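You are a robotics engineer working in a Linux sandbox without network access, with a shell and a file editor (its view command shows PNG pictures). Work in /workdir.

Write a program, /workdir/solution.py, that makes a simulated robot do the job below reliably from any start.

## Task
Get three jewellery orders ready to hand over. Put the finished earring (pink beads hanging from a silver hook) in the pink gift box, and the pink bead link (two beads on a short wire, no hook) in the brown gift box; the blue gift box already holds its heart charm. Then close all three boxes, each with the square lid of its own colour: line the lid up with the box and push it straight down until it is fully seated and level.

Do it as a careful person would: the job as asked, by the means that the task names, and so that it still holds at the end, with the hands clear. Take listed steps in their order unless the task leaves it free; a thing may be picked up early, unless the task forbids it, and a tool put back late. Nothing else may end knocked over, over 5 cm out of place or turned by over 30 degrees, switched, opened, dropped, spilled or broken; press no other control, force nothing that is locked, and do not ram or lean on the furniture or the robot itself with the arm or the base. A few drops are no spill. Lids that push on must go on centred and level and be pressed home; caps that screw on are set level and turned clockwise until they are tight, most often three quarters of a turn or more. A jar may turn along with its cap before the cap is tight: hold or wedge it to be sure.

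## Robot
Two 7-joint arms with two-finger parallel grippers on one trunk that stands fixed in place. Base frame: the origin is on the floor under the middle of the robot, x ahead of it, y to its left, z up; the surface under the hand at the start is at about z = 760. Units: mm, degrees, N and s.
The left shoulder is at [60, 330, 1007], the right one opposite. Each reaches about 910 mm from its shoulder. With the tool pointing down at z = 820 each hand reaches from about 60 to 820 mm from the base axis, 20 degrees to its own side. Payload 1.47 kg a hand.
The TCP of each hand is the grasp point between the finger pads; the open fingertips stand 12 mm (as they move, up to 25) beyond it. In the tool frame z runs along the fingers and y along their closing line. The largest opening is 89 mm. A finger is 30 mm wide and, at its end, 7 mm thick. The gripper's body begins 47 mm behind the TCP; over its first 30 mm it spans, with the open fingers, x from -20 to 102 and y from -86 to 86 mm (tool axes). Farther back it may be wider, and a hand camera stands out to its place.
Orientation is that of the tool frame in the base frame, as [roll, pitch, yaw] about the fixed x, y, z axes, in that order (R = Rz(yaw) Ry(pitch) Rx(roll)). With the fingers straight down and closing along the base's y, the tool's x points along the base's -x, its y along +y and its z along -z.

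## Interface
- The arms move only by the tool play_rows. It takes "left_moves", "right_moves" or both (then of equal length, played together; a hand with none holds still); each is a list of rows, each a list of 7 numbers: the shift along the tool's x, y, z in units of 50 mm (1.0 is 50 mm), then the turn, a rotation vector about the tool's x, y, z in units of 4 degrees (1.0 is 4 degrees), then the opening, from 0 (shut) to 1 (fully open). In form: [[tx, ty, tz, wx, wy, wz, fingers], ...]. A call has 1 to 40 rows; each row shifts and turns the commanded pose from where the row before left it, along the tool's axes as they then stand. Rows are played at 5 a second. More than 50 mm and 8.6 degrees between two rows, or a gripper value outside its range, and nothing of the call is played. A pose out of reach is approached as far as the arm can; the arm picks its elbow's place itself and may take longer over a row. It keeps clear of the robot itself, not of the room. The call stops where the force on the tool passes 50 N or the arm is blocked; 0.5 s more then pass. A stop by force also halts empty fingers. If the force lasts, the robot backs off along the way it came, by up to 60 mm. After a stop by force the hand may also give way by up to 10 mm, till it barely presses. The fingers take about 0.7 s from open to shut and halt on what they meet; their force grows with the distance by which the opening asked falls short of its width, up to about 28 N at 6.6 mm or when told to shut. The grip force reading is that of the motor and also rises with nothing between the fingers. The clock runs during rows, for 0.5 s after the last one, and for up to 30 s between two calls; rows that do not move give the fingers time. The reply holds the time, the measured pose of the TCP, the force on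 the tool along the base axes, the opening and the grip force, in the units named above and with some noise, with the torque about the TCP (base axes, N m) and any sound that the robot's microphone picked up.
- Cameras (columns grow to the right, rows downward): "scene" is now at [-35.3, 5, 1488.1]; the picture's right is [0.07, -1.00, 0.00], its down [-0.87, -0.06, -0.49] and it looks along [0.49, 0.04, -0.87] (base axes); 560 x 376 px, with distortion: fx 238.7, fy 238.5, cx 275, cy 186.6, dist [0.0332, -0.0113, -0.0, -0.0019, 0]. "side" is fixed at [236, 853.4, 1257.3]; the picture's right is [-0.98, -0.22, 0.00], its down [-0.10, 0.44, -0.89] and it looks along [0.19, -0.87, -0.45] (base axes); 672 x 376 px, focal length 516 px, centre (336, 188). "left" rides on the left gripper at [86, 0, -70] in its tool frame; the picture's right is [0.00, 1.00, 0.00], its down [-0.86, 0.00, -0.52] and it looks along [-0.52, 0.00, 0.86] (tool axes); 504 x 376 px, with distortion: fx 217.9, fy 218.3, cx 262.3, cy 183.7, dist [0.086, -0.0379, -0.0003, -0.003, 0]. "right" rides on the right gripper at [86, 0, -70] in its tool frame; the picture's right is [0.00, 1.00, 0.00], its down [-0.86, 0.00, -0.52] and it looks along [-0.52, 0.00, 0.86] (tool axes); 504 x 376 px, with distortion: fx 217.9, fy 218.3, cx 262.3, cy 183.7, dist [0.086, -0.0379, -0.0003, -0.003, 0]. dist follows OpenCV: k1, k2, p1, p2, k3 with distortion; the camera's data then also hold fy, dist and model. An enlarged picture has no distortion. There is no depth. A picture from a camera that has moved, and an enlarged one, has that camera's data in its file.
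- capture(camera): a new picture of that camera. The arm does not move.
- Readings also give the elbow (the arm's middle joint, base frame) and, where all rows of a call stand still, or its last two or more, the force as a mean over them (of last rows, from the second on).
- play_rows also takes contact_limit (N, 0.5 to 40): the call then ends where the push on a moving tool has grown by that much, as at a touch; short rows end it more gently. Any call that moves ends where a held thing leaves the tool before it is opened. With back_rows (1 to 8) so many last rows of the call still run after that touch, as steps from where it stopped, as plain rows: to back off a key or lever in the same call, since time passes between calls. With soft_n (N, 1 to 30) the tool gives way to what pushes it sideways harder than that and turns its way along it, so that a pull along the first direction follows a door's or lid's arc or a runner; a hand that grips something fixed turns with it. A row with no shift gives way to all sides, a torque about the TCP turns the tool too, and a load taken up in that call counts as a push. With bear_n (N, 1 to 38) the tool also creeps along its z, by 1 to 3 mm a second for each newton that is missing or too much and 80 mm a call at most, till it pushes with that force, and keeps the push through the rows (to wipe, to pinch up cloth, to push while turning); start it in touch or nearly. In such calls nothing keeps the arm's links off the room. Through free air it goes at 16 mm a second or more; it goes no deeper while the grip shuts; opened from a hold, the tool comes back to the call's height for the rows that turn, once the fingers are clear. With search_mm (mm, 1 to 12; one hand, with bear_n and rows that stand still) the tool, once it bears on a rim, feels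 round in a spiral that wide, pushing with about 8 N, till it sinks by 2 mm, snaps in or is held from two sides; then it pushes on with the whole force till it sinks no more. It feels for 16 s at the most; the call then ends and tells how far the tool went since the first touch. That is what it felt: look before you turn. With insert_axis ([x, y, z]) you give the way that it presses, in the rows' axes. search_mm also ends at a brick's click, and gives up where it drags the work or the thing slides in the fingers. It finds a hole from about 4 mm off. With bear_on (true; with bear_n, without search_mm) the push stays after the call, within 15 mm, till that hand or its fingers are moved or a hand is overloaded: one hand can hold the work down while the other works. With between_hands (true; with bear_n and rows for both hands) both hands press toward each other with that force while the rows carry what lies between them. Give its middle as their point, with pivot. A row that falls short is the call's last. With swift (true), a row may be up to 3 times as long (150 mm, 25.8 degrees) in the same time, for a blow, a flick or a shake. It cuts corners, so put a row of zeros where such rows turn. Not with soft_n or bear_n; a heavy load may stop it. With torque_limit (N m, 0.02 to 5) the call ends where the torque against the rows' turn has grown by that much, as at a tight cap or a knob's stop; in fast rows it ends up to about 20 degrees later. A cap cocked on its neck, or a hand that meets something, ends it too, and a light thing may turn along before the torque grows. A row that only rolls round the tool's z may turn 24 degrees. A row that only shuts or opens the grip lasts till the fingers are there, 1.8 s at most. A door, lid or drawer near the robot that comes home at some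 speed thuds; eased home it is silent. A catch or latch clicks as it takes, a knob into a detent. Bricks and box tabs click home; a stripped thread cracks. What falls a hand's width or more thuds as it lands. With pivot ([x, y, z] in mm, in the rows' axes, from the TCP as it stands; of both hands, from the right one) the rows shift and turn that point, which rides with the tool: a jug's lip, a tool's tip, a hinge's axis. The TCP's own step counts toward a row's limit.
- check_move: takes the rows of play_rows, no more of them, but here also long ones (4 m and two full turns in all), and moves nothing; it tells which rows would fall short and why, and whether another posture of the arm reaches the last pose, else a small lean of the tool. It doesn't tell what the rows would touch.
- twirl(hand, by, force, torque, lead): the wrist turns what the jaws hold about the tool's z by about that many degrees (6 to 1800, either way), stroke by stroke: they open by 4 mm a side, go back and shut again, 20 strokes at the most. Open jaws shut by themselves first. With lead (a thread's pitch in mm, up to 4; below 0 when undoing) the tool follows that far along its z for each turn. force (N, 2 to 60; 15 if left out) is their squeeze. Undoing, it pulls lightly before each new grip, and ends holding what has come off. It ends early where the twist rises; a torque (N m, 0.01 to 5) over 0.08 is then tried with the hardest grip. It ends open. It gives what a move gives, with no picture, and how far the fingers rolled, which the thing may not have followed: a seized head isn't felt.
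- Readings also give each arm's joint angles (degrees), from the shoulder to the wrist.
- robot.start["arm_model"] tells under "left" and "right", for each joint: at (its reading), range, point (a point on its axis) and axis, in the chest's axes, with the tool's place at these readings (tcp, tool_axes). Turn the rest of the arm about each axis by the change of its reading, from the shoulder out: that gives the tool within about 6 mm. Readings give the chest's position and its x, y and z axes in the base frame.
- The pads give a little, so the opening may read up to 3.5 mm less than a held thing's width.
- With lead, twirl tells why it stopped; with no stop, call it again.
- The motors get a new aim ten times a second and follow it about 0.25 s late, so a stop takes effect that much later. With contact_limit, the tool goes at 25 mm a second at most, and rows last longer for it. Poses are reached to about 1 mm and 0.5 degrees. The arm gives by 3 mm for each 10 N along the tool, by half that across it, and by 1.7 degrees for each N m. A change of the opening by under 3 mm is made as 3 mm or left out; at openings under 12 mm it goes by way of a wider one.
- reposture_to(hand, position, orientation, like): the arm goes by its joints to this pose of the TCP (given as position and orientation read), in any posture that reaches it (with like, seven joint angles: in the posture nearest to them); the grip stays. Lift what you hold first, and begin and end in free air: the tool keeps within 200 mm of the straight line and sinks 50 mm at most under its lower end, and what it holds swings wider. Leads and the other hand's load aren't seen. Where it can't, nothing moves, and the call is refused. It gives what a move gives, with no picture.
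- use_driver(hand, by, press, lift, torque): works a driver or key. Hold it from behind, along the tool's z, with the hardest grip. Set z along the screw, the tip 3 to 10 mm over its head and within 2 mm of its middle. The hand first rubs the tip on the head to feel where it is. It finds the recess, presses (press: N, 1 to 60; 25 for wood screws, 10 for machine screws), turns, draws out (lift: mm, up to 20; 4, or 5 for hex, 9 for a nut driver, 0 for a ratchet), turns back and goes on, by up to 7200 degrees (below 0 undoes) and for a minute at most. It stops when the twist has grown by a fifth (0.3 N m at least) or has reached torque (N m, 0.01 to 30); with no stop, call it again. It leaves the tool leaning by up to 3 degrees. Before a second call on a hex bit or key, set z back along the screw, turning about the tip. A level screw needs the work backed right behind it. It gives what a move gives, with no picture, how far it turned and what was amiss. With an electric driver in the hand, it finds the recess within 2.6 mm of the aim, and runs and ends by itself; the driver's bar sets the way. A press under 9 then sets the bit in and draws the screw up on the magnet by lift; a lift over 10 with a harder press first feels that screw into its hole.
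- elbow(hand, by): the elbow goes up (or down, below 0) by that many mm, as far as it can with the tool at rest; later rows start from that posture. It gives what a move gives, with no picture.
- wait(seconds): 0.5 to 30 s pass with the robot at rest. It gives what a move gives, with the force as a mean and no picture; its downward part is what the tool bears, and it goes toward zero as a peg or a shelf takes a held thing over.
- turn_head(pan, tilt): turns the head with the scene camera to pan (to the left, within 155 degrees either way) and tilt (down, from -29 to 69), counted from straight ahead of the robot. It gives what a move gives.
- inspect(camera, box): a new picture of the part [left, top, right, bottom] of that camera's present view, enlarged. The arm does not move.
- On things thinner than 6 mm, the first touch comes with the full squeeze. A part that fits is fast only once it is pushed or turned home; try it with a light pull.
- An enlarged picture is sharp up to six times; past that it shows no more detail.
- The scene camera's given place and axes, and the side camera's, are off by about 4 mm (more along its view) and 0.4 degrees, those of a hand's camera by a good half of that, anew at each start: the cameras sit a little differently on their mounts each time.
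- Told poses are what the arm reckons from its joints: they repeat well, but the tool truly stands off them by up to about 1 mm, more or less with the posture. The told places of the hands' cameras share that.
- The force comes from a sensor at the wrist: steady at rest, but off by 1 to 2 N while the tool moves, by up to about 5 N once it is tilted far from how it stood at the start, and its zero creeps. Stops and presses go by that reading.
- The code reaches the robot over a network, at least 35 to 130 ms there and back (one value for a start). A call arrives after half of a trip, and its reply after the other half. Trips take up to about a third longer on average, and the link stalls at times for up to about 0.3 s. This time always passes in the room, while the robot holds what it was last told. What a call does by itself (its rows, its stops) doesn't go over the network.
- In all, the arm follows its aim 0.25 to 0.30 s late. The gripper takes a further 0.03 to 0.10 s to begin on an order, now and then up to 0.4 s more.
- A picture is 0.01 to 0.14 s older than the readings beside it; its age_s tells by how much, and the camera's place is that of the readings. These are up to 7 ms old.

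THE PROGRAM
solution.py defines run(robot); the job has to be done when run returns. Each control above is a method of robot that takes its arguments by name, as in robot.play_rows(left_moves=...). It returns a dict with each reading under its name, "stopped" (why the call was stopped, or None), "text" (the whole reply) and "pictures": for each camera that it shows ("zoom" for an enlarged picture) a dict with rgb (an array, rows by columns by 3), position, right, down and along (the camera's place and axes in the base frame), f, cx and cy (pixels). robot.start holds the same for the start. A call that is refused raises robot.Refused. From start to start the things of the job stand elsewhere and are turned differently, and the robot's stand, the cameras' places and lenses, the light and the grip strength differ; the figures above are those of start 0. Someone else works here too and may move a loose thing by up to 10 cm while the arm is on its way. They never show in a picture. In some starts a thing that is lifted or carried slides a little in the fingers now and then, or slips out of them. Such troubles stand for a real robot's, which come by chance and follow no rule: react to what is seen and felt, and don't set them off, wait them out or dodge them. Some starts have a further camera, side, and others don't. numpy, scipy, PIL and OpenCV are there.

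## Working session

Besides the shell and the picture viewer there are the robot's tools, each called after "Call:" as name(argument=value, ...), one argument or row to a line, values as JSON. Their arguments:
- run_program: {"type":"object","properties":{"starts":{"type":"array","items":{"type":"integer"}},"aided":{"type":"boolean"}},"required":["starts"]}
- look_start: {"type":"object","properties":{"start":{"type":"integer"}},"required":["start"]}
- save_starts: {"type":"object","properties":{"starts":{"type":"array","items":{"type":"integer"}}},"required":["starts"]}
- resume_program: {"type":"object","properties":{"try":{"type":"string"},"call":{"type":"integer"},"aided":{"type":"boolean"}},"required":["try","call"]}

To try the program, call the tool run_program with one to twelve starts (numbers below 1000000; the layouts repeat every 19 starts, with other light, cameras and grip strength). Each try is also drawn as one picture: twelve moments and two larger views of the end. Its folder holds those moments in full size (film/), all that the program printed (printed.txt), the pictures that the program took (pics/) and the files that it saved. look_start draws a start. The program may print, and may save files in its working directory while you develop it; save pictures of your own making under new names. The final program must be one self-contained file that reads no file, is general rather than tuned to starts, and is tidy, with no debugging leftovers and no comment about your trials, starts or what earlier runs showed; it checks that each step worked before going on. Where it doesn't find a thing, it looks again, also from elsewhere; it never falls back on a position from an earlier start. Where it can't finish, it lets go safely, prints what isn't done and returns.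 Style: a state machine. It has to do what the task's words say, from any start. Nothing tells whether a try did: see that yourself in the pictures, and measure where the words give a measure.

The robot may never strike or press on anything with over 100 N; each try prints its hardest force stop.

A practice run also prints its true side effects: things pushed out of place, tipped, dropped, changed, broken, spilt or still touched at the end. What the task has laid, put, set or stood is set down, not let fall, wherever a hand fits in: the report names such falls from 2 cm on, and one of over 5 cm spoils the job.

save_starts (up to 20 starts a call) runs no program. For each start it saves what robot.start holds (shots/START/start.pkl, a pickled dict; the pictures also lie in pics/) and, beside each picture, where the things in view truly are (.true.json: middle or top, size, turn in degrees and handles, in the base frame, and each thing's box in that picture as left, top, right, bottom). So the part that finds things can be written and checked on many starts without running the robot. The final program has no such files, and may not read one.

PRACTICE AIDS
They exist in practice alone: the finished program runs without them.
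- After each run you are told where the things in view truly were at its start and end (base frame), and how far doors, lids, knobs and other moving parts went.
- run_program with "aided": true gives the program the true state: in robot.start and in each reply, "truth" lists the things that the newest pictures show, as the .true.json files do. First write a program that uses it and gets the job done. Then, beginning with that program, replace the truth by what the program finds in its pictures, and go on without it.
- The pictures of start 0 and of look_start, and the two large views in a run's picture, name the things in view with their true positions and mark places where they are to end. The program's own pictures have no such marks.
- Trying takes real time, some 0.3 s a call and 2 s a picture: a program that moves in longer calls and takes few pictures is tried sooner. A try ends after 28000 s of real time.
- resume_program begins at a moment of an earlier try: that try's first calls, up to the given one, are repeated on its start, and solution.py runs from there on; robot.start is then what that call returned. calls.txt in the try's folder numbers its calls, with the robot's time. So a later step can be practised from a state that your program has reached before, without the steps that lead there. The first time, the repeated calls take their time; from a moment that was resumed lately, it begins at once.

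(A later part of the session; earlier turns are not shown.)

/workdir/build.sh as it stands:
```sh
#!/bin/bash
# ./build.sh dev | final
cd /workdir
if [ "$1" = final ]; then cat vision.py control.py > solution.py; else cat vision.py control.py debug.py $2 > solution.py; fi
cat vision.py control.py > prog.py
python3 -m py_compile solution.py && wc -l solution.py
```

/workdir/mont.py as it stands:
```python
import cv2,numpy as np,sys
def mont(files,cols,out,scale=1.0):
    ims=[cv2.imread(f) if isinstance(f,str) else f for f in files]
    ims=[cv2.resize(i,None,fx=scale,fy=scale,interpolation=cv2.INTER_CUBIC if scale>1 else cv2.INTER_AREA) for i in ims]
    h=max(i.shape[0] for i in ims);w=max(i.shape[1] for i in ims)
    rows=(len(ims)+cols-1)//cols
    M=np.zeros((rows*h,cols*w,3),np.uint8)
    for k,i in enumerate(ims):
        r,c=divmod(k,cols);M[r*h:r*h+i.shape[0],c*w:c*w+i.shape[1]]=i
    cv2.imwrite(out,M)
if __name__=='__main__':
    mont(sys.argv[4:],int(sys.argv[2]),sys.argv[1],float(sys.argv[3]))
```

```bash
cd /workdir && cat control.py
```

```text
# -------------------------------------------------------------------- the arms
# A hand's pose is upright here: z up from the TCP, y along the closing line and
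# x away from the hand camera. TOOL turns that into the robot's own tool frame.
TOOL = Pose(np.zeros(3), Rotation.from_euler("y", 180, degrees=True))
FULL_OPENING = 88.8
FINGER_HALF, FINGER_THICK, FINGER_THICK_ABOVE = 15.0, 7.2, 12.4
ARM_LENGTH, WRIST_OFFSET, HAND_LENGTH = 640.0, 76.0, 247.0
MOST_LEAN, EASY_LEAN = 25.0, 12.0
PARK_JOINTS = [-136, 65, 137, 130, -39, 104, -124]  # a posture from which the whole bench is open
AIM_STEPS = np.array([1, 1, 1, 0.5, 0.5, 0.5])      # the arm's resolution in place and turn
CRUISE, LOOK = TABLE + 170, TABLE + 75      # TCP heights for long moves and for close looks


class Setback(Exception):
    """A step did not work out. It may name the state from which to try again at once."""

    def __init__(self, what, resume=None):
        super().__init__(what)
        self.resume = resume


def finger_reach(opening):
    """How far the fingertips stand beyond the TCP; they swing on 55 mm links."""
    return np.sqrt(55.0 ** 2 - (opening / 2 - 9.0) ** 2) - 29.7


def finger_outline(pose, view):
    """The edges of the open fingertips that the hand camera sees against the bench."""
    x, z = -FINGER_HALF, -finger_reach(FULL_OPENING)
    edges = []
    for side in (1, -1):
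        pad, back = side * (FULL_OPENING / 2 + 1.1), side * (FULL_OPENING / 2 + FINGER_THICK)
        edges += [((x, back - 4.8 * side, z), (x, back - 1.2 * side, z), (-1, 0, -1)),
                  ((x, back, z + 1), (x, back, z + 15), (0, side, 0)),
                  ((x + 4, pad, z), (-x - 4, pad, z), (0, -side, 0))]
    return np.array(edges, float)


class Arm:
    def __init__(self, robot, name):
        self.robot, self.name = robot, name
        self.side = 1 if name == "left" else -1
        self.shoulder = np.array([60.0, 330.0 * self.side, 1007.0])
        self.reading = robot.start
        self.asked = FULL_OPENING
        self.lens = robot.start["pictures"][name]
        self.mount = self.pose.inverse() * told_camera(self.lens)
        self.grey = View(self.lens).grey
        self.match = 0.62           # the fit that a new calibration has to beat
        self.parked = False

    @property
    def pose(self):
        turn = Rotation.from_euler("xyz", self.reading[self.name + "_orientation"], degrees=True)
        return Pose(np.array(self.reading[self.name + "_position"], float), turn) * TOOL

    @property
    def opening(self):
        return self.reading[self.name + "_opening"]

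    @property
    def squeeze(self):
        return self.reading[self.name + "_grasp_force"]

    @property
    def tips(self):
        return self.pose.apply(-finger_reach(self.opening) * UP)

    # Reach
    def lean(self, point):
        """The least outward lean of the hand that brings the TCP to this point."""
        angles = np.radians(np.arange(0, 60, 0.25))
        out = (apart(point, self.shoulder) - HAND_LENGTH * np.sin(angles)
               - WRIST_OFFSET * np.cos(angles))
        up = (point[2] - self.shoulder[2] + HAND_LENGTH * np.cos(angles)
              - WRIST_OFFSET * np.sin(angles))
        return float(np.degrees(min(angles[np.hypot(out, up) <= ARM_LENGTH], default=np.pi / 2)))

    def reaches(self, point, lean=MOST_LEAN):
        return (self.lean(at_height(point, TABLE + 40)) <= lean
                and apart(point, self.shoulder) > 150)

    def azimuth(self, point):
        return np.degrees(np.arctan2(point[1] - self.shoulder[1], point[0] - self.shoulder[0]))

    def stance(self, point, yaw, below=0.0):
        """The most upright pose that has the spot so far below the TCP at this point."""
        across = np.cross(heading(self.azimuth(point)), UP)
        lean = Rotation.from_rotvec(across * self.lean(point + below * UP), degrees=True)
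        turn = lean * Rotation.from_euler("z", yaw, degrees=True)
        return Pose(point + turn.apply(below * UP), turn)

    def pitch_for(self, point, yaw):
        """The lean about the closing line alone that brings the hand here with reach to spare."""
        azimuth = self.azimuth(point)
        lean = self.lean(at_height(point, RIM + 30) + 10 * heading(azimuth))
        return float(np.clip(-lean / np.cos(np.radians(yaw - azimuth)), -20, 20))

    def yaw_for(self, point, yaw, period):
        """Of the yaws a period apart, the first that the wrist can take at this point."""
        least = self.azimuth(point) + 20 * self.side
        return least + self.side * (self.side * (yaw - least) % period)

    # Motion
    def coordinates(self, pose):
        """Place, lean and yaw, with the yaw counted the way that the wrist can turn."""
        up = pose.r.apply(UP)
        lean = np.cross(UP, up) / np.sinc(np.arccos(min(up[2], 1.0)) / np.pi)
        yaw = Pose(pose.p, Rotation.from_rotvec(-lean) * pose.r).yaw
        middle = self.azimuth(pose.p) + 130 * self.side
        return np.array([*pose.p, *np.degrees(lean[:2]), middle + wrap(yaw - middle)])

    @staticmethod
    def pose_at(coordinates):
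        lean = Rotation.from_rotvec([*coordinates[3:5], 0], degrees=True)
        return Pose(coordinates[:3], lean * Rotation.from_euler("z", coordinates[5], degrees=True))

    def play(self, rows, **options):
        self.parked = False
        for first in range(0, len(rows), 40):
            batch = [[*map(float, row), self.asked / FULL_OPENING] for row in rows[first:][:40]]
            self.reading = self.robot.play_rows(**{self.name + "_moves": batch}, **options)
            if self.reading["stopped"]:
                break
        return self.reading["stopped"]

    def move(self, *waypoints, step=40.0, **options):
        """Straight lines from where the hand is; tells why it was stopped, if it was."""
        stations = [self.coordinates(pose) for pose in (self.pose, *waypoints)]
        path = stations[:1]
        for a, b in zip(stations, stations[1:]):
            count = max(np.linalg.norm((b - a)[:3]) / step, np.linalg.norm((b - a)[3:]) / 7.5)
            path += list(np.linspace(a, b, int(count) + 2)[1:])
        poses = [self.pose_at(station) * TOOL for station in path]
        steps = [a.inverse() * b for a, b in zip(poses, poses[1:])]
        return self.play([[*s.p / 50, *s.r.as_rotvec(degrees=True) / 4] for s in steps], **options)

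    def miss(self, target):
        error = target.inverse() * self.pose
        return np.linalg.norm(error.p), np.degrees(error.r.magnitude())

    def go(self, *waypoints, step=40.0):
        """Move through free air, and make sure that the hand got there."""
        for path in (waypoints, waypoints[-1:]):
            stopped = self.move(*path, step=step)
            if stopped:
                raise Setback(f"the {self.name} arm was stopped: {stopped}")
            if max(self.miss(waypoints[-1])) < 3.0:
                return
        raise Setback(f"the {self.name} arm fell short of its aim")

    def above(self, pose, height):
        return self.stance(at_height(pose.p, height), self.coordinates(pose)[5])

    def travel(self, target, height, step=40.0):
        """Go to a pose, crossing the bench with the TCP no lower than this height."""
        path = [self.above(pose, height) for pose in (self.pose, target) if pose.p[2] < height - 3]
        self.go(*path, target, step=step)

    def hover(self, point, yaw, height=LOOK, beyond=0.0, step=40.0):
        """Stand over a point, or so far beyond it that the camera has a free view."""
        target = self.stance(at_height(point, height) + beyond * heading(yaw), yaw)
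        self.travel(target, CRUISE if self.parked else height, step)

    def settle(self, target, points):
        """Bring points of the hand right over where the target has them.

        The arm takes its aim in coarse steps, so a lean of up to a degree makes up the rest.
        Its joints have some play, so it comes in from above each time.
        """
        def miss(pose):
            return np.abs((target.inverse() * pose).apply(points) - points)[:, :2].max()

        near, leans = (-1, 0, 1), (-2, -1, 0, 1, 2)
        trims = np.array(list(product(near, near, [0], leans, leans, [0])))
        for tolerance in np.linspace(0.35, 0.7, 8):
            if miss(self.pose) < tolerance:
                return
            here = self.coordinates(self.pose)
            nearest = np.round((self.coordinates(target) - here) / AIM_STEPS)
            poses = [self.pose_at(here + (nearest + trim) * AIM_STEPS) for trim in trims]
            costs = [miss(pose) for pose in poses] + 0.025 * (trims[:, 3:] ** 2).sum(1)
            best = poses[np.argmin(costs)]
            self.go(best.moved(6 * UP), best, step=2)

    def touch(self, target, force=3.0, step=2.0):
        """Move gently toward a pose; tells whether something was met on the way."""
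        return bool(self.move(target, step=step, contact_limit=force))

    def grip(self, opening, sink=0.0, aside=0.0):
        """Set the opening; tells why the fingers were stopped, if they were."""
        self.asked = opening
        rest = [[0] * 6] * (4 if sink or aside else 1)
        return self.play([[0, aside / 50, sink / 50, 0, 0, 0], *rest])

    def park(self):
        """Take the arm out of the head camera's view and the other arm's way."""
        if self.parked:
            return
        if self.pose.p[2] < CRUISE:
            self.move(self.above(self.pose, CRUISE))
        self.asked = FULL_OPENING
        place = Pose.level([300, 500 * self.side, 1060], 45 * self.side)
        if self.pose.p[2] < 1000:
            self.move(self.above(self.pose.moved(0.4 * (place.p - self.pose.p)), 1000))
        try:
            self.reading = self.robot.reposture_to(
                hand=self.name, position=place.p.tolist(), like=PARK_JOINTS,
                orientation=(place * TOOL).r.as_euler("xyz", degrees=True).tolist())
        except self.robot.Refused:
            self.move(place)
        self.parked = True

    # Sight
    def picture_of(self, points):
        """An enlarged view from the hand camera, just wide enough for these points."""
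        camera = self.pose * self.mount
        local = camera.inverse().apply(points)
        pixels = (self.lens["f"] * local[:, :2] / np.maximum(local[:, 2:], 20)
                  + [self.lens["cx"], self.lens["cy"]])
        whole = np.array(self.lens["rgb"].shape[1::-1])
        low, high = np.clip([pixels.min(0) - 6, pixels.max(0) + 6], 0, whole)
        size = whole * max(0.17, *((high - low) / whole))
        corner = np.clip((low + high - size) / 2, 0, whole - size)
        box = [int(n) for n in (*corner, *corner + size)]
        reply = self.robot.inspect(camera=self.name, box=box)
        return View(reply["pictures"]["zoom"], camera, self.grey)

    def calibrate(self):
        """Put the camera where its view of the open fingertips says that it is."""
        hand = self.pose
        view = self.picture_of(hand.apply(block(FINGER_HALF, 58, -15, 5)))
        fit = fit_edges(view, hand, finger_outline, dark_edge, (7, 4, 2, 1, 0.7), SHIFT)
        if fit.share > self.match:
            self.mount = self.mount.moved(hand.r.inv().apply(hand.p - fit.pose.p))
            self.match = fit.share

    def look(self, points):
        """A view of these points that is blind where the fingers are in the way."""
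        if self.match < 0.85 and self.opening > FULL_OPENING - 1:
            self.calibrate()
        z = -finger_reach(self.opening)
        fingers = [block(FINGER_HALF + 1, thick / 2 + 1, z + start - 1, z + 60)
                   + [0, side * (self.opening + thick) / 2, 0] for side in (1, -1)
                   for thick, start in ((FINGER_THICK, 0), (FINGER_THICK_ABOVE, 17), (50, 40))]
        return self.picture_of(points).without(*map(self.pose.apply, fingers))

    def look_around(self, point, radius):
        return self.look(at_height(point, TABLE) + block(radius, radius, 0, 10))


# --------------------------------------------------------------------- the job
BENCH = np.array([170.0, -620.0]), np.array([880.0, 660.0])
ORDERS = {"earring": "pink", "link": "brown"}
TRIES = 8                       # setbacks that one step may have before it is given up
BEAD_FLATS = 6.2                # the most that the fingers read on the beads' flat faces
LID_OPENING = 81.0
LID_GRIP = 72.9                 # a light grip: a squeezed lid is too narrow for its box
PRESS = 12.0


class State(Enum):
    """Each state is the method of Job with the same name; it returns the next state.

    SURVEY -> CHOOSE, which goes to SEARCH while a thing is missing, and else to
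        FIND_JEWEL -> PICK_JEWEL -> PUT_JEWEL -> RESTORE_BOX -> CHECK_JEWEL -> CHOOSE, or to
        FIND_LID -> PICK_LID -> ALIGN_LID -> PUSH_LID -> PRESS_LID -> CHECK_LID -> CHOOSE.
    A failed check leads to RECOVER, and from there to SURVEY or FIND_DROPPED.
    """
    SURVEY = auto()
    SEARCH = auto()
    CHOOSE = auto()
    FIND_JEWEL = auto()
    PICK_JEWEL = auto()
    PUT_JEWEL = auto()
    RESTORE_BOX = auto()
    CHECK_JEWEL = auto()
    FIND_DROPPED = auto()
    FIND_LID = auto()
    PICK_LID = auto()
    ALIGN_LID = auto()
    PUSH_LID = auto()
    PRESS_LID = auto()
    CHECK_LID = auto()
    RECOVER = auto()
    FINISH = auto()


@dataclass
class Load:
    """What a hand holds: its pose in the hand, and where it lay."""
    in_hand: Pose
    lay_at: Pose


class Job:
    def __init__(self, robot):
        self.robot = robot
        self.arms = [Arm(robot, "left"), Arm(robot, "right")]
        self.todo = [*ORDERS, *HUES]            # two pieces to pack, then three boxes to close
        self.given_up = []
        self.setbacks = 0                       # of the present step, as are the next two
        self.false_leads, self.failed_grasps = [], []
        self.boxes, self.lids, self.leads = {}, {}, []      # the overview of the bench
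        self.clutter = None
        self.box = self.lid = self.jewel = self.view = None     # seen from close by
        self.rim = RIM                          # its height as the working arm reckons it
        self.load = self.lost_at = None

    def run(self):
        state = State.SURVEY
        while state is not State.FINISH:
            try:
                state = getattr(self, state.name.lower())()
            except Exception as trouble:
                state = self.after_setback(trouble)
        self.finish()

    def after_setback(self, trouble):
        """Try again at once where the setback says so, but every fourth time from the top."""
        print(f"{self.step}: {trouble}")
        self.setbacks += 1
        if self.setbacks > TRIES + 1:
            return State.FINISH
        if isinstance(trouble, Setback) and trouble.resume and self.setbacks % 4:
            return trouble.resume
        return State.RECOVER

    @property
    def step(self):
        return self.todo[0]

    @property
    def colour(self):
< truncated lines 338-582 >
...     return clutter, boxes, 6.0 + len(self.failed_grasps) / 2
        inside = any(outside(box, BOX_HALF, beads.p) < 0 for box in boxes)
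        return clutter, boxes, 2.2 + BOX_WALL * inside

    def plan_grasp(self):
        """Where the fingertips come down round the beads, clear of all that lies near.

        Gives their middle, the hand's yaw, the opening, and how high they may be met.
        """
        beads = self.jewel.pose
        yaw = self.arm.yaw_for(beads.p, beads.yaw, 180)
        clutter, boxes, leeway = self.surroundings()
        options = []
        for opening, turn in product((18.0, 13.0), range(-30, 31, 10)):
            stance = self.arm.stance(beads.p, yaw + turn, finger_reach(opening))
            soles, shanks = (stance.r.apply(patch(FINGER_HALF, -half, half))
                             for half in (opening / 2 + 7, opening / 2 + 13))
            play = opening / 2 - BEAD_RADIUS - 2.0 - 6 * abs(np.sin(np.radians(turn)))
            for along, across in product(range(-14, 15, 2), (-play, 0, play)[:3 * (play > 0)]):
                shift = stance.r.apply([along, across, 0])
                centre = beads.p + shift
                lifted = -(soles + shift)[:, 2].min()
                walls = sum(np.count_nonzero(np.abs(outside(box, BOX_HALF, centre + shanks)) < 3)
                            for box in boxes)
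                cost = (clutter.at(centre + soles).sum() + (along / 7) ** 4 + (turn / 12) ** 2
                        + 0.4 * across ** 2 + 0.8 * (18 - opening) + 3 * lifted ** 2 + 3 * walls
                        + sum(40 for failed in self.failed_grasps if apart(failed, centre) < 4))
                options.append((cost, centre, yaw + turn, opening, leeway - soles[:, 2].min()))
        return min(options, key=lambda option: option[0])[1:]

    def pick_jewel(self):
        """Feel down to the bench round the beads, and take the piece by them."""
        arm, point = self.arm, self.jewel.pose.p
        self.jewel = self.sight_jewel(self.jewel.pose, LOOK - 10, 25)
        if self.jewel is None or apart(self.jewel.pose.p, point) > 8:
            raise Setback("the beads are gone")
        centre, yaw, opening, leeway = self.plan_grasp()
        self.failed_grasps.append(centre)
        down = arm.stance(at_height(centre, TABLE), yaw, finger_reach(opening))
        arm.grip(opening)
        arm.go(down.moved(40 * UP))
        met = arm.touch(down.moved(8 * UP), step=5) or arm.touch(down.moved(-7 * UP), 2.5, 1.0)
        if not met or arm.tips[2] > TABLE + leeway:
            raise Setback("the fingers did not get down to the beads")
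        slope_across = abs(down.r.apply([0, 1.0, 0])[2])
        stopped = arm.grip(0.0, sink=(opening / 2 - BEAD_RADIUS) * slope_across)
        for aside in (3.0, -3.0, 3.0):      # held by their corners they may roll out of the grip
            if arm.opening > BEAD_FLATS and not stopped:
                stopped = arm.grip(14.0, aside=aside) or arm.grip(0.0)
        if stopped or not 3.5 < arm.opening < 6.9:
            arm.grip(opening)
            raise Setback("the fingers did not close on the beads")
        self.failed_grasps.pop()
        self.load = Load(arm.pose.inverse() * self.jewel.pose, self.jewel.pose)
        self.leads = [lead for lead in self.leads if apart(lead.pose.p, point) > 30]
        arm.go(arm.pose.moved(20 * UP), step=6)
        if arm.opening < BEAD_RADIUS:
            raise Setback("it did not come up with the fingers")
        return State.PUT_JEWEL

    def put_jewel(self):
        """Lay the piece on the floor of its box; a hook that props it up is drawn flat."""
        arm = self.arm
        hook = 1.0 if self.step == "earring" else 0.0
        self.approach_box(RIM + 10 + 22 * hook + finger_reach(0), beyond=0)
        draw = -14 * self.load.in_hand.r.apply([hook, 0, 0])[0]
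        end = np.clip(0.8 * draw - self.load.in_hand.p[0], -14, 14)
        spot = self.box.apply([np.clip(end - draw, -15, 15), 0, 0])
        floor = self.rim - BOX_HEIGHT + BOX_WALL
        down = arm.stance(at_height(spot, floor), self.box.yaw, finger_reach(0))
        arm.go(down.moved((arm.tips[2] - floor) * UP), step=15)
        if not arm.touch(down.moved(6 * UP), step=4):
            arm.touch(down.moved(-3 * UP), step=1)
        if floor + 4.5 < arm.tips[2] < self.rim - 4:
            arm.move(arm.pose.moved(draw * heading(self.box.yaw)), step=1.5, bear_n=3)
            arm.touch(arm.pose.moved((floor - 2.5 - arm.tips[2]) * UP), step=1.5)
        if arm.tips[2] > self.rim - 4:
            raise Setback("the fingers did not get down into the box")
        self.let_go(15.0)
        return State.RESTORE_BOX

    def look_into_box(self, turn=0):
        """The box as it stands now, seen from right above; None if it is not there."""
        point, yaw = self.box.p, self.arm.yaw_for(self.box.p, self.box.yaw + turn, 180)
        self.arm.hover(point, yaw, LOOK + 10, beyond=60)
        self.view = self.arm.look(self.box.apply(1.3 * BOX_SOLID))
        for _, box in find_boxes(self.view, point - 70, point + 70, True, [self.box]):
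            if apart(box.p, point) < 40:
                return Pose.level(box.p, yaw + wrap(box.yaw - yaw, 90))
        return None

    def restore_box(self):
        """A box that the hook has dragged is slid back by its inner wall: the lids need room."""
        arm = self.arm
        for _ in range(2):
            box = self.look_into_box()
            back = box.inverse().apply(self.box.p)[0] if box else 0.0
            if abs(back) < 4:
                break
            way = np.sign(back) * heading(box.yaw)
            down = arm.stance(box.p - 8 * UP, box.yaw, finger_reach(30))
            arm.grip(30.0)
            arm.go(down.moved(20 * UP))
            if not arm.touch(down, step=5):
                arm.touch(down.moved((BOX_HALF - BOX_WALL - FINGER_HALF + abs(back)) * way), step=4)
            arm.go(arm.pose.moved(-5 * way), down.moved(30 * UP), step=10)
            arm.asked = FULL_OPENING
        return State.CHECK_JEWEL

    def check_jewel(self):
        """Look into the box, from a second side if need be."""
        for turn in (0, 90):
            box = self.look_into_box(turn)
            if box and any(outside(box, BOX_HALF - 3, jewel.pose.p) < 0
                           for jewel in find_jewels(self.view, box.p - 55, box.p + 55, 0.5, 0.35)):
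                return self.next_step()
        self.false_leads.append(self.box.p)
        raise Setback("it is not to be seen in its box")

    # Lids
    def sight_lid(self, point, radius):
        view = self.arm.look_around(point, radius)
        return find_lid(view, self.colour, point - radius - 30, point + radius + 30, close=True)

    def find_lid(self):
        """Stand over the lid, in line with it, till two looks at it agree."""
        lid, last = self.lids[self.colour], None
        for _ in range(5):
            self.take_arm(lid.p, self.boxes[self.colour].p)
            roomy = self.roomy_yaw(self.lids[self.colour])
            yaw = roomy + wrap(lid.yaw - roomy, 90)
            raised = lid.p[2] > LID_LYING + 5
            self.arm.hover(lid.p, yaw, lid.p[2] + 63 - 12 * bool(last), beyond=60 * raised)
            lid = self.sight_lid(lid.p, 55) or self.sight_lid(lid.p, 150)
            if lid is None:
                break
            if apart(lid.p, self.lids[self.colour].p) > 20:
                self.lids[self.colour] = lid
            elif last and apart(lid.p, last.p) < 1.0:
                self.lid = lid * Pose.level(np.zeros(3), 90 * round(wrap(yaw - lid.yaw) / 90))
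                if abs(lid.p[2] - self.seat) < 3 and lid.tilt < 5:
                    self.box = Pose.level(at_height(lid.p, self.rim), self.lid.yaw)
                    return State.PRESS_LID
                return State.PICK_LID
            last = lid
        raise Setback("the lid is not where it was")

    def pick_lid(self):
        """Take the lid by its sides, the hand pitched if the lid or its box lies far off."""
        arm, box = self.arm, self.boxes[self.colour]
        pitch = arm.pitch_for(self.lid.p, self.lid.yaw)
        if arm.reaches(box.p, EASY_LEAN):
            pitch = max(pitch, arm.pitch_for(box.p, self.roomy_yaw(box)), key=abs)
        top = self.lid if self.lid.tilt > 2 else Pose.level(self.lid.p, self.lid.yaw)
        depth = LID_HEIGHT - 2.5 - 0.7 * FINGER_HALF * abs(np.sin(np.radians(pitch)))
        down = (top * Pose(-depth * UP, Rotation.from_euler("y", pitch, degrees=True))
                * Pose.level(finger_reach(2 * LID_HALF) * UP, 0))
        lift = top.r.apply(UP)
        self.failed_grasps.append(down.p)
        arm.grip(LID_OPENING)
        arm.go(down.moved(35 * lift))
        if not arm.touch(down.moved(14 * lift), step=5):
            arm.touch(down, step=3)
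        if arm.pose.p[2] > down.p[2] + 3:
            raise Setback("the fingers did not get down beside the lid")
        for tighter in range(3):
            arm.grip(LID_GRIP - tighter)
            if arm.squeeze > 0.6 and arm.opening < 2 * LID_HALF + 2:
                break
            arm.grip(LID_OPENING)
        else:
            raise Setback("the fingers did not close on the lid alone")
        self.failed_grasps.pop()
        lying = self.lid.p[2] < LID_LYING + 5
        self.load = Load(arm.pose.inverse() * self.lid,
                         self.lid if lying else Pose.level(self.free_spot(), 0))
        del self.lids[self.colour]
        arm.go(arm.pose.moved(15 * UP), step=6)
        return State.ALIGN_LID

    def measure_held_lid(self):
        fit = fit_lid(self.view, self.held(), self.colour, FREE, self.arm.opening)
        if fit.share < 0.7:
            raise Setback("the lid is not to be seen in the hand")
        self.load.in_hand = self.arm.pose.inverse() * fit.pose
        return fit.pose

    def lid_has_shifted(self):
        """Whether the lid has left the place in the fingers where it was last measured."""
        held = self.held()
        fit = refit_lid(self.arm.look(held.apply(1.15 * LID_SOLID)), held, FREE, self.arm.opening)
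        shift = np.abs(fit.pose.apply(LID_SOLID) - held.apply(LID_SOLID)).max()
        return fit.share < 0.75 or shift > 1.5

    def lid_over_box(self, gap):
        """The hand's pose that holds the lid level and in line, its edge so far over the rim."""
        return self.box.moved((gap + LID_HEIGHT) * UP) * self.load.in_hand.inverse()

    def align_lid(self):
        """Measure lid and box in one picture, and bring the lid level and square over the rim."""
        arm = self.arm
        self.approach_box(RIM + 14 + LID_HEIGHT - self.load.in_hand.p[2], beyond=40)
        arm.go(self.lid_over_box(12), step=15)
        arm.go(self.lid_over_box(3), step=5)
        edge = self.load.in_hand.apply(block(BOX_HALF, BOX_HALF, -LID_HEIGHT, -LID_HEIGHT))
        arm.settle(self.lid_over_box(3), edge)
        if self.lid_has_shifted():
            raise Setback("the lid slid in the fingers", State.ALIGN_LID)
        return State.PUSH_LID

    def push_lid(self):
        """Slide the lid on. If it keeps catching, it is let go to centre itself under the press."""
        arm = self.arm
        if not (arm.touch(arm.pose.moved(-6 * UP), 4.0) or self.lid_has_shifted()):
            arm.touch(self.lid_over_box(BOX_WALL - LID_HEIGHT), 4.0)
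        elif self.setbacks % 3 < 2:
            arm.go(arm.pose.moved(12 * UP), step=4)
            raise Setback("the lid caught on the rim", State.ALIGN_LID)
        self.let_go(LID_OPENING - 2)
        return State.PRESS_LID

    def press_lid(self):
        """Press the lid's middle straight down with shut fingers, and feel how low it sits."""
        arm = self.arm
        down = arm.stance(at_height(self.box.p, self.seat), self.box.yaw, finger_reach(0))
        arm.grip(0.0)
        arm.go(down.moved(16 * UP))
        if not arm.touch(down.moved(-4 * UP), step=1.5):
            raise Setback("no lid is to be felt on the box")
        arm.play([[0] * 6] * 8, bear_n=PRESS)
        top = arm.tips[2] - FINGER_HALF * np.sin(np.radians(down.tilt))
        arm.move(down.moved(20 * UP), step=8)
        arm.asked = FULL_OPENING
        if top > self.seat + 1.0:
            self.lids[self.colour] = Pose.level(at_height(self.box.p, top), self.box.yaw)
            raise Setback("the lid does not go home", State.FIND_LID)
        return State.CHECK_LID

    def check_lid(self):
        """See that the lid lies level at its seated height."""
        self.arm.hover(self.box.p, self.box.yaw, LOOK + 10, beyond=60)
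        view = self.arm.look_around(self.box.p, 55)
        home = Pose.level(at_height(self.box.p, self.seat), self.box.yaw)
        for width in (2 * LID_HALF, LID_GRIP):
            fit = fit_lid(view, home, self.colour, FREE, width)
            if fit.share > 0.8 and is_seated(fit.pose, self.seat):
                return self.next_step()
        lid = find_lid(view, self.colour, home.p - 85, home.p + 85, close=True)
        if lid is None:
            raise Setback("the lid is not to be seen on its box")
        if is_seated(lid, self.seat):
            return self.next_step()
        self.lids[self.colour] = lid
        raise Setback("the lid is not seated", State.FIND_LID)

    # Trouble
    def set_down(self):
        """Lay what the hand may still hold on the bench."""
        arm, load = self.arm, self.load
        self.load = None
        spot = load.lay_at.p
        try:
            arm.hover(spot, arm.yaw_for(spot, (load.lay_at * load.in_hand.inverse()).yaw, 180),
                      RIM + 45, step=25)
        finally:
            arm.touch(arm.pose.moved((TABLE + 12 - arm.tips[2]) * UP), step=4)
            arm.touch(arm.pose.moved((TABLE + 1 - arm.tips[2]) * UP))

    def recover(self):
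        """Empty the hand and begin the step anew, or give it up after too many setbacks."""
        arm = self.arm
        slipped = self.load and arm.opening < BEAD_RADIUS
        self.lost_at = at_height(arm.tips, TABLE)
        if self.load:
            self.set_down()
        if arm.opening < LID_OPENING - 3:
            arm.grip(arm.opening + 8)
        if self.setbacks >= TRIES:
            self.given_up += [step for step in self.todo if step in (self.step, self.colour)]
            self.todo = [self.step] + [step for step in self.todo if step not in self.given_up]
            self.next_step()
        elif slipped:
            return State.FIND_DROPPED
        return State.SURVEY if self.todo else State.FINISH

    def finish(self):
        for arm in self.arms:
            with suppress(self.robot.Refused):
                arm.park()
        undone = self.given_up + self.todo
        for step in undone:
            print(f"Not done: the {step} is not in its box." if step in ORDERS
                  else f"Not done: the {step} box is not closed.")
        if not undone:
            print("Both pieces are packed and all three boxes are closed.")


def run(robot):
    Job(robot).run()
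```

```bash
cd /workdir && sed -n 334,586p control.py
```

```text
        return self.todo[0]

    @property
    def colour(self):
        return ORDERS.get(self.step, self.step)

    @property
    def seat(self):
        return self.rim + BOX_WALL

    def next_step(self):
        self.todo.pop(0)
        self.setbacks, self.false_leads, self.failed_grasps = 0, [], []
        return State.CHOOSE

    def take_arm(self, source, goal):
        """Work with the arm that best reaches both places, or at least the first."""
        self.arm = min(self.arms, key=lambda arm: (
            not arm.reaches(source), not arm.reaches(source, EASY_LEAN),
            max(apart(arm.shoulder, p) for p in (source, goal))))
        for arm in self.arms:
            if arm is not self.arm:
                arm.park()

    # The overview
    def note(self, view, low, high, close):
        """Add what a view shows of the things that are still needed."""
        closed = [box.apply(1.1 * BOX_SOLID) for colour, box in self.boxes.items()
                  if colour not in self.todo]
        for colour, box in find_boxes(view.without(*closed), low, high, close)[::-1]:
            if colour in self.todo:
                self.boxes[colour] = box
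        for colour in set(HUES) & set(self.todo):
            lid = find_lid(view, colour, low, high, close)
            if lid:
                self.lids[colour] = lid
        if self.step in ORDERS:
            self.leads += [jewel for jewel in find_jewels(view, low, high, 1.0, 0.25)
                           if any(arm.reaches(jewel.pose.p) for arm in self.arms)]

    def ruled_out(self, point):
        return any(apart(point, spot) < 25 for spot in self.false_leads)

    def in_filled_box(self, point):
        return any(outside(self.boxes[colour], BOX_HALF + 3, point) < 0
                   for piece, colour in ORDERS.items()
                   if piece not in self.todo and colour in self.boxes)

    def open_leads(self):
        """Places where the present piece may lie."""
        return [lead for lead in self.leads
                if not self.ruled_out(lead.pose.p) and not self.in_filled_box(lead.pose.p)]

    def has_leads(self):
        return self.colour in self.boxes and (
            self.open_leads() if self.step in ORDERS else self.colour in self.lids)

    def survey(self):
        """With both arms parked, find the boxes, lids and beads with the head camera."""
        for arm in self.arms:
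            arm.park()
        self.robot.turn_head(pan=0, tilt=55)
        tiles = [self.robot.inspect(camera="scene", box=[u, v, u + 140, v + 94])["pictures"]["zoom"]
                 for v in (110, 185) for u in (80, 200, 320)]
        view = View.stitched(tiles)
        self.lids, self.leads = {}, []
        self.note(view, *BENCH, close=False)
        known = ([pose.apply(1.1 * BOX_SOLID) for pose in self.boxes.values()]
                 + [pose.apply(1.1 * LID_SOLID) for pose in self.lids.values()])
        self.clutter = Clutter(view.without(*known), *BENCH, 1.0)
        return State.CHOOSE

    def search(self):
        """Look over the bench with the hand cameras for what the head camera missed."""
        spots = [np.array([x, y, TABLE]) for y in (-130, -400, 130, 400) for x in (400, 650)]
        if self.colour in self.boxes:
            spots.insert(0, self.boxes[self.colour].p)
        for spot in spots:
            self.take_arm(spot, spot)
            self.arm.hover(spot, self.arm.yaw_for(spot, 0, 1), CRUISE + 30, beyond=50)
            self.note(self.arm.look_around(spot, 150), spot - 190, spot + 190, close=True)
            if self.has_leads():
                return State.CHOOSE
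        self.false_leads = []
        raise Setback("a thing is nowhere to be seen")

    def choose(self):
        if not self.todo:
            return State.FINISH
        if not self.has_leads():
            return State.SEARCH
        return State.FIND_JEWEL if self.step in ORDERS else State.FIND_LID

    def roomy_yaw(self, square):
        """The hand's yaw, in line with a box or lid, with the least pitch and the most room."""
        others = [pose for pose in (*self.boxes.values(), *self.lids.values())
                  if apart(pose.p, square.p) > 30]
        finger = patch(FINGER_HALF + 2, LID_HALF + 2, LID_OPENING / 2 + FINGER_THICK_ABOVE + 2)

        def crowding(yaw):
            points = Pose.level(square.p, yaw).apply(np.vstack([finger, -finger]))
            overlap = sum(np.maximum(-outside(pose, LID_HALF, points), 0).sum() for pose in others)
            return max(0.0, overlap + self.clutter.at(points).sum() - 15)

        first = self.arm.yaw_for(square.p, square.yaw, 90)
        yaws = sorted((first, first + 90 * self.arm.side), key=lambda yaw: (
            abs(self.arm.pitch_for(square.p, yaw)) // 4, crowding(yaw)))
        return yaws[any(apart(failed, square.p) < 10 for failed in self.failed_grasps[-1:])
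                    and len(self.failed_grasps) % 2]

    def free_spot(self):
        """A bare place that both hands reach, no nearer the bench's edge than the boxes are."""
        pad = patch(60, -60, 60)[::7]
        squares = [*self.boxes.values(), *self.lids.values()]
        edge = min(square.p[0] for square in squares)
        spots = [np.array([edge + x, y, TABLE])
                 for x in range(0, 241, 20) for y in range(-200, 201, 20)]
        spots = [spot for spot in spots if all(arm.reaches(spot, 5) for arm in self.arms)]
        return min(spots, key=lambda spot: self.clutter.at(spot + pad).sum() + sum(
            np.count_nonzero(outside(square, LID_HALF + 15, spot + pad) < 0) for square in squares))

    # Carrying
    def held(self):
        return self.arm.pose * self.load.in_hand

    def sight_box(self, expected, radius):
        """The box of the present colour near its last place, as the hand camera sees it now."""
        point = expected.p
        lid = [self.held().apply(LID_SOLID)] if self.step in HUES else []
        self.view = self.arm.look(np.vstack([point + block(radius, radius, 0, 0), *lid]))
        if lid:
            lid = [self.measure_held_lid().apply(LID_SOLID)]
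        elif self.arm.opening < BEAD_RADIUS:
            raise Setback("it slipped out of the fingers")
        others = [box for colour, box in self.boxes.items() if colour != self.colour]
        for colour, box in find_boxes(self.view.without(*lid), point - radius - 25,
                                      point + radius + 25, True, [expected]):
            another = colour in self.todo or any(apart(box.p, other.p) < 40 for other in others)
            if colour == self.colour or not another:
                return box
        return None

    def scan_for_box(self, expected, yaw, height):
        for beyond in (40, 110, -30, 180):
            self.arm.hover(expected.p, yaw, height, beyond, step=25)
            box = self.sight_box(expected, 150)
            if box:
                return box
        del self.boxes[self.colour]
        raise Setback(f"the {self.colour} box is not where it was")

    def approach_box(self, height, beyond):
        """Stand over the box, in line with it, till two looks at it agree."""
        box, last = self.boxes[self.colour], None
        for _ in range(6):
            if not self.arm.reaches(box.p, EASY_LEAN):      # lay the load out for the other hand
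                self.load.lay_at = Pose.level(self.free_spot(), 0)
                raise Setback(f"the {self.colour} box is out of this hand's reach")
            roomy = self.roomy_yaw(self.boxes[self.colour])
            yaw = roomy + wrap(box.yaw - roomy, 90)
            self.arm.hover(box.p, yaw, height, beyond, step=25)
            box = self.sight_box(box, 50) or self.scan_for_box(box, yaw, height)
            if apart(box.p, self.boxes[self.colour].p) > 20:
                self.boxes[self.colour] = Pose.level(at_height(box.p, RIM), box.yaw)
            elif last and apart(box.p, last.p) < 0.8:
                self.box = Pose.level(box.p, yaw + wrap(box.yaw - yaw, 90))
                self.rim = box.p[2]
                return
            last = box
        raise Setback(f"the {self.colour} box can't be measured")

    def let_go(self, opening):
        self.arm.grip(opening)
        self.load = None
        self.arm.go(self.arm.pose.moved(25 * UP), self.arm.above(self.arm.pose, LOOK + 10), step=15)
        self.arm.asked = FULL_OPENING

    # Jewellery
    def in_own_box(self, jewel):
        box = self.boxes[self.colour]
        return outside(box, BOX_HALF, jewel.pose.p) < 0 and not self.ruled_out(box.p)

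    def is_wanted(self, jewel):
        only_one_left = self.step == "link" and not self.given_up
        return (jewel.kind == self.step or self.in_own_box(jewel)
                or only_one_left and not self.in_filled_box(jewel.pose.p))

    def sight_jewel(self, place, height, radius):
        """The pair of beads near a place; among loose beads it has to be a very clear one.

        Near a box, whose wall may hide them, a second look comes from right above.
        """
        point, seen = place.p, None
        near_box = any(apart(box.p, point) < radius + 60 for box in self.boxes.values())
        for beyond in (0, 65)[:1 + near_box]:
            self.arm.hover(point, self.arm.yaw_for(point, place.yaw, 180), height, beyond)
            self.view = self.arm.look_around(point, 75 if near_box else radius + 15)
            jewels = find_jewels(self.view, point - radius - 25, point + radius + 25, 0.5, 0.2)
            for jewel in jewels:
                crowded = len(jewels) > 1 or len(jewel.wire) > 2500
                least = 0.56 if crowded else 0.5 if jewel.kind == "link" else 0.3
                if jewel.score > least and apart(jewel.pose.p, point) < radius:
                    seen = jewel
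                    if self.is_wanted(jewel):
                        return jewel
        return seen

    def take_or_leave(self):
        """The sighted piece is taken up, unless it has fallen into its own box."""
        self.box = self.boxes[self.colour]
        return State.CHECK_JEWEL if self.in_own_box(self.jewel) else State.PICK_JEWEL

    def find_jewel(self):
        """Follow the best lead, and see from close by whether it is the wanted piece."""
        lead = max(self.open_leads(), key=lambda lead: lead.score + 0.1 * (lead.kind == self.step))
        self.take_arm(lead.pose.p, self.boxes[self.colour].p)
        self.jewel = self.sight_jewel(lead.pose, LOOK + 25, 35)
        if self.jewel and self.is_wanted(self.jewel):
            return self.take_or_leave()
        self.false_leads.append(lead.pose.p)
        if self.jewel or self.setbacks:
            return State.CHOOSE
        raise Setback("it is not where the head camera saw it")

    def find_dropped(self):
        """Look from two sides at the place where the piece left the fingers."""
        self.arm.go(self.arm.above(self.arm.pose, LOOK + 25))
        self.arm.asked = FULL_OPENING
        for yaw in (0, 90):
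            self.jewel = self.sight_jewel(Pose.level(self.lost_at, yaw), LOOK + 25, 60)
            if self.jewel and self.is_wanted(self.jewel):
                return self.take_or_leave()
        return State.SURVEY

    def surroundings(self):
        """The clutter and the boxes round the sighted beads, and the height they may lie at."""
        beads = self.jewel.pose
        stem = 6.0 * (self.step == "earring")
        own = beads.apply(block(8 + stem, 4.5, -3, 3) + [stem, 0, 0])
        boxes = [box for _, box in find_boxes(self.view, beads.p - 100, beads.p + 100, True)]
        view = self.view.without(own, *(box.apply(BOX_SOLID) for box in boxes))
        clutter = Clutter(view, beads.p - 45, beads.p + 45, 0.5)
        clutter.layer = cv2.GaussianBlur(clutter.layer, (0, 0), 2.0)
        flanks = [clutter.at(beads.apply(patch(9, y, y + 4))).sum() for y in (-9, 5)]
        on_top = min(flanks) > 12 and len(self.failed_grasps) % 2 == 0
        if on_top:                      # the beads lie on a thing, and the fingers may stand on it
            clutter.layer[:] = 0
        if on_top or len(self.failed_grasps) > 2:
            return clutter, boxes, 6.0 + len(self.failed_grasps) / 2
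        inside = any(outside(box, BOX_HALF, beads.p) < 0 for box in boxes)
        return clutter, boxes, 2.2 + BOX_WALL * inside

    def plan_grasp(self):
```

```bash
cd /workdir && cat debug.py inj.py fc2.py ev.py && ./build.sh dev
```

```text
# ---- development wrapper (not part of the final program)
import pickle, time, sys, re, traceback
_LOG = open("log.txt", "w")
_PICS = []
def dbg(*a):
    print(*a, file=_LOG, flush=True)
def _fmt(p):
    if p is None: return "None"
    e = p.r.as_euler("xyz", degrees=True)
    return "(%.2f %.2f %.2f | %.2f %.2f %.2f)" % (*p.p, *e)
class Logged:
    def __init__(s, robot):
        s.r = robot; s.start = robot.start; s.Refused = robot.Refused; s.truth = {}
    def __getattr__(s, name):
        f = getattr(s.r, name)
        def call(**kw):
            r = f(**kw)
            if name in ("play_rows", "reposture_to", "wait"):
                h = kw.get("hand") or ("left" if "left_moves" in kw else "right")
                rows = kw.get(h + "_moves", [])
                o = {k: v for k, v in kw.items() if k not in (h + "_moves", "position", "orientation", "like", "hand")}
                e = r[h + "_orientation"]
                dbg("   %6.1f %s %s n=%d %s pos=%s rpy=%s F=%s T=%s op=%s/%s j=%s %s" % (r["clock"], name[:4], h[0], len(rows), o or "", r[h + "_position"],
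                    [round(wrap(e[0] - 180), 1), e[1], round(wrap(e[2] - 180), 1)], r[h + "_force"], r[h + "_torque"], r[h + "_opening"], r[h + "_grasp_force"], ",".join("%.0f" % q for q in r[h + "_joint angles"]), (r["stopped"] or "")[:90]))
                m = re.search(r"(?i)[^\n]*(sound|heard|click|thud|out of reach)[^\n]*", r["text"])
                if m: dbg("   SOUND", m.group(0)[-150:])
            return r
        return call
def _wrap_state(name):
    f = getattr(Job, name)
    def g(self):
        dbg("==", name, self.todo[:1])
        t = time.process_time()
        try:
            return f(self)
        except Setback as e:
            dbg("!! setback", e); raise
        except Exception as e:
            dbg("!! CRASH", traceback.format_exc()); raise
        finally:
            if name == "survey":
                dbg("   boxes", {c: _fmt(p) for c, p in self.boxes.items()}, "lids", {c: _fmt(p) for c, p in self.lids.items()})
                dbg("   leads", [(j.pose.p[:2].round().tolist(), round(j.score, 2), len(j.wire)) for j in self.leads])
            if name in ("find_jewel", "pick_jewel", "find_dropped") and self.jewel: dbg("   jewel", _fmt(self.jewel.pose), round(self.jewel.score, 2), len(self.jewel.wire))
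            if name in ("align_lid", "put_jewel"): dbg("   box", _fmt(self.box), "in_hand", self.load and _fmt(self.load.in_hand))
            if name == "find_lid": dbg("   lid", _fmt(self.lid))
    setattr(Job, name, g)
for _s in State:
    _wrap_state(_s.name.lower())
def _wrap_fit(name):
    f = globals()[name]
    def g(view, *a, **k):
        r = f(view, *a, **k)
        if sys._getframe(1).f_code.co_name not in ("find_boxes", "find_lid", "<listcomp>"):
            dbg("   ", name, _fmt(r.pose), "share %.2f len %.0f" % (r.share, r.length))
        return r
    globals()[name] = g
_wrap_fit("fit_lid"); _wrap_fit("fit_box")
_rf = refit_lid
def refit_lid(view, pose, *a):
    r = _rf(view, pose, *a)
    if sys._getframe(1).f_code.co_name == "lid_has_shifted":
        dbg("    SHIFT", _fmt(pose.inverse() * r.pose), "%.2f share %.2f" % (np.abs(r.pose.apply(LID_SOLID) - pose.apply(LID_SOLID)).max(), r.share))
    return r
_sl = Job.sight_lid
def _sight_lid(self, p, radius):
    r = _sl(self, p, radius); dbg("    sight_lid", sys._getframe(1).f_code.co_name, radius, _fmt(r)); return r
Job.sight_lid = _sight_lid
_se = Arm.settle
def _settle(self, target, points):
    e0 = (self.pose.apply(points) - target.apply(points)).mean(0)
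    _se(self, target, points)
    dbg("    SETTLE", e0.round(2), target.r.inv().apply((self.pose.apply(points) - target.apply(points)).mean(0)).round(2), _fmt(target.inverse() * self.pose))
Arm.settle = _settle
_pic = Arm.picture_of
def _picture_of(self, points):
    v = _pic(self, points)
    fr = sys._getframe(1); names = []
    while fr and len(names) < 6:
        names.append(fr.f_code.co_name); fr = fr.f_back
    _PICS.append(dict(rgb=v.rgb.astype(np.uint8), origin=v.origin, axes=v.axes, f=v.f, centre=v.centre, hand=self.pose.p, quat=self.pose.r.as_quat(), opening=self.opening, grey=self.grey, names=names, arm=self.name, clock=self.reading.get("clock")))
    dbg("    pic", len(_PICS) - 1, names[:3])
    return v
Arm.picture_of = _picture_of
_cal = Arm.calibrate
def _calibrate(self):
    _cal(self); dbg("    mount", self.name, round(self.match,2), self.mount.p.round(2))
Arm.calibrate = _calibrate
_plan = Job.plan_grasp
def _plan_grasp(self):
    r = _plan(self); dbg("    grasp", (self.jewel.pose.inverse().apply(r[0])).round(1), "turn", round(wrap(r[1] - self.jewel.pose.yaw, 180)), "opening", r[2]); return r
Job.plan_grasp = _plan_grasp
_fj = find_jewels
def find_jewels(view, low, high, step, least):
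    r = _fj(view, low, high, step, min(least, 0.2))
    if step < 1: dbg("    jewels", [(j.pose.p[:2].round(1).tolist(), round(j.pose.yaw), round(j.score, 2), len(j.wire)) for j in r[:4]])
    return [j for j in r if j.score > least]
def run(robot):
    try:
        Job(Logged(robot)).run()
    finally:
        pickle.dump(_PICS, open("pics.pkl", "wb"))

_sb = Job.sight_box
def _sight_box(self, p, radius):
    r = _sb(self, p, radius); dbg("    sight_box", radius, _fmt(r)); return r
Job.sight_box = _sight_box

# ---- practice only: let go once in each step
import random
TRIES = 6
_J = {}
_hover = Arm.hover
def _drop(arm):
    was = arm.asked
    arm.grip(was + (12 if was < 20 else 6)); arm.play([[0] * 6] * 2); arm.grip(was)
    dbg("!! INJECT", _J["job"].step, _J["mode"], _fmt(arm.pose))
    raise Setback("*")
def _hover2(self, point, yaw, height=LOOK, beyond=0.0, step=40.0):
    job = _J["job"]
    if sys._getframe(1).f_code.co_name == "approach_box" and job.step not in _J and job.step in _J["steps"]:
        _J[job.step] = 1
        u = _J["rng"].random(); _J["mode"] = "mid" if u < 0.45 else "hover"
        if u < 0.45:
            f = _J["rng"].uniform(0.15, 0.95)
            p = self.pose.p + f * (point + beyond * heading(yaw) - self.pose.p)
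            y0 = self.coordinates(self.pose)[5]
            _hover(self, p, y0 + f * wrap(yaw - y0), height, 0, step)
        else:
            _hover(self, point, yaw, height, beyond, step)
        _drop(self)
    _hover(self, point, yaw, height, beyond, step)
Arm.hover = _hover2
_as = Job.after_setback
def _after(self, trouble):
    import io, contextlib
    with contextlib.redirect_stdout(io.StringIO()):
        return _as(self, trouble)
Job.after_setback = _after
def run(robot):
    job = _J["job"] = Job(Logged(robot))
    _J["rng"] = random.Random(str(robot.start["left_position"])); _J["steps"] = STEPS
    job.todo = list(STEPS)
    try:
        job.run()
    finally:
        pickle.dump(_PICS, open("pics.pkl", "wb"))
# fc2.py RUN start... : pictures taken from the checking stance (camera about 26 mm from the point looked at)
import sys,glob,json,numpy as np,cv2
from mont import mont
ims=[]
for n in sys.argv[2:]:
    k=0
    for f in sorted(glob.glob(f'runs/{sys.argv[1]}_start{n}/pics/*_zoom.json')):
        d=json.load(open(f)); pos=np.array(d['position'])
        if not 900<pos[2]<935: continue
        im=cv2.imread(f[:-5]+'.png'); h,w=im.shape[:2]
        ray=np.array(d['along'])+np.array(d['right'])*(w/2-d['cx'])/d['f']+np.array(d['down'])*(h/2-d['cy'])/d['f']
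        c=pos+ray*(775-pos[2])/ray[2]
        if np.hypot(*(c-pos)[:2])>50: continue
        im=cv2.resize(im[int(.05*h):int(.95*h),int(.15*w):int(.85*w)],(240,232),interpolation=cv2.INTER_AREA)
        cv2.putText(im,n+':'+f.split('/')[-1][:3],(5,18),0,0.6,(255,0,0),2); ims.append(im); k+=1
        if k==2: break
mont(ims,6,'view/a.png',1.0)
print(len(ims))
import sys,glob,re,numpy as np
# ev.py RUNS : moved things, slides, catches
for r in sys.argv[1].split(','):
  for f in sorted(glob.glob(f'runs/{r}_start*/log.txt')):
    L=open(f).read().split('\n'); ev=[]; st=''; last=None; hist=[]
    for i,l in enumerate(L):
        if l.startswith('=='): st=l[3:]; last=None
        m=re.search(r'(sight_lid find_lid|sight_box) (\d+) (None|\((\S+) (\S+))',l)
        if m:
            if m.group(3)=='None': ev.append(st+' none'+m.group(2))
            else:
                p=np.array([float(m.group(4)),float(m.group(5))])
                if last is not None and np.linalg.norm(p-last)>3: ev.append(st+' jump%.0f'%np.linalg.norm(p-last))
                last=p
        if 'left the tool' in l and '!!' not in l: ev.append(st+' LEFT op='+re.search(r'op=(\S+)',l).group(1))
        if 'caught on the rim' in l or 'slid in' in l:
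            sh=[x for x in L[i-4:i] if 'SHIFT' in x]; se=[x for x in L[i-12:i] if 'SETTLE' in x]
            ev.append(st+' '+l[11:].split()[2]+' '+(re.sub(r'\s+',' ',sh[-1]) if sh else 'force')+(' settle '+se[-1].split('] [')[1].split(']')[0] if se else ''))
        m=re.search(r'in_hand \((\S+) (\S+) (\S+) \| (\S+) (\S+) (\S+)\)',l)
        if m and 'align' in st and (abs(float(m.group(1)))>2 or abs(float(m.group(5)))>3): ev.append(st+' '+m.group(0))
    if ev: print(f.split('/')[1],'; '.join(ev).replace("'",""))
1529 solution.py
```

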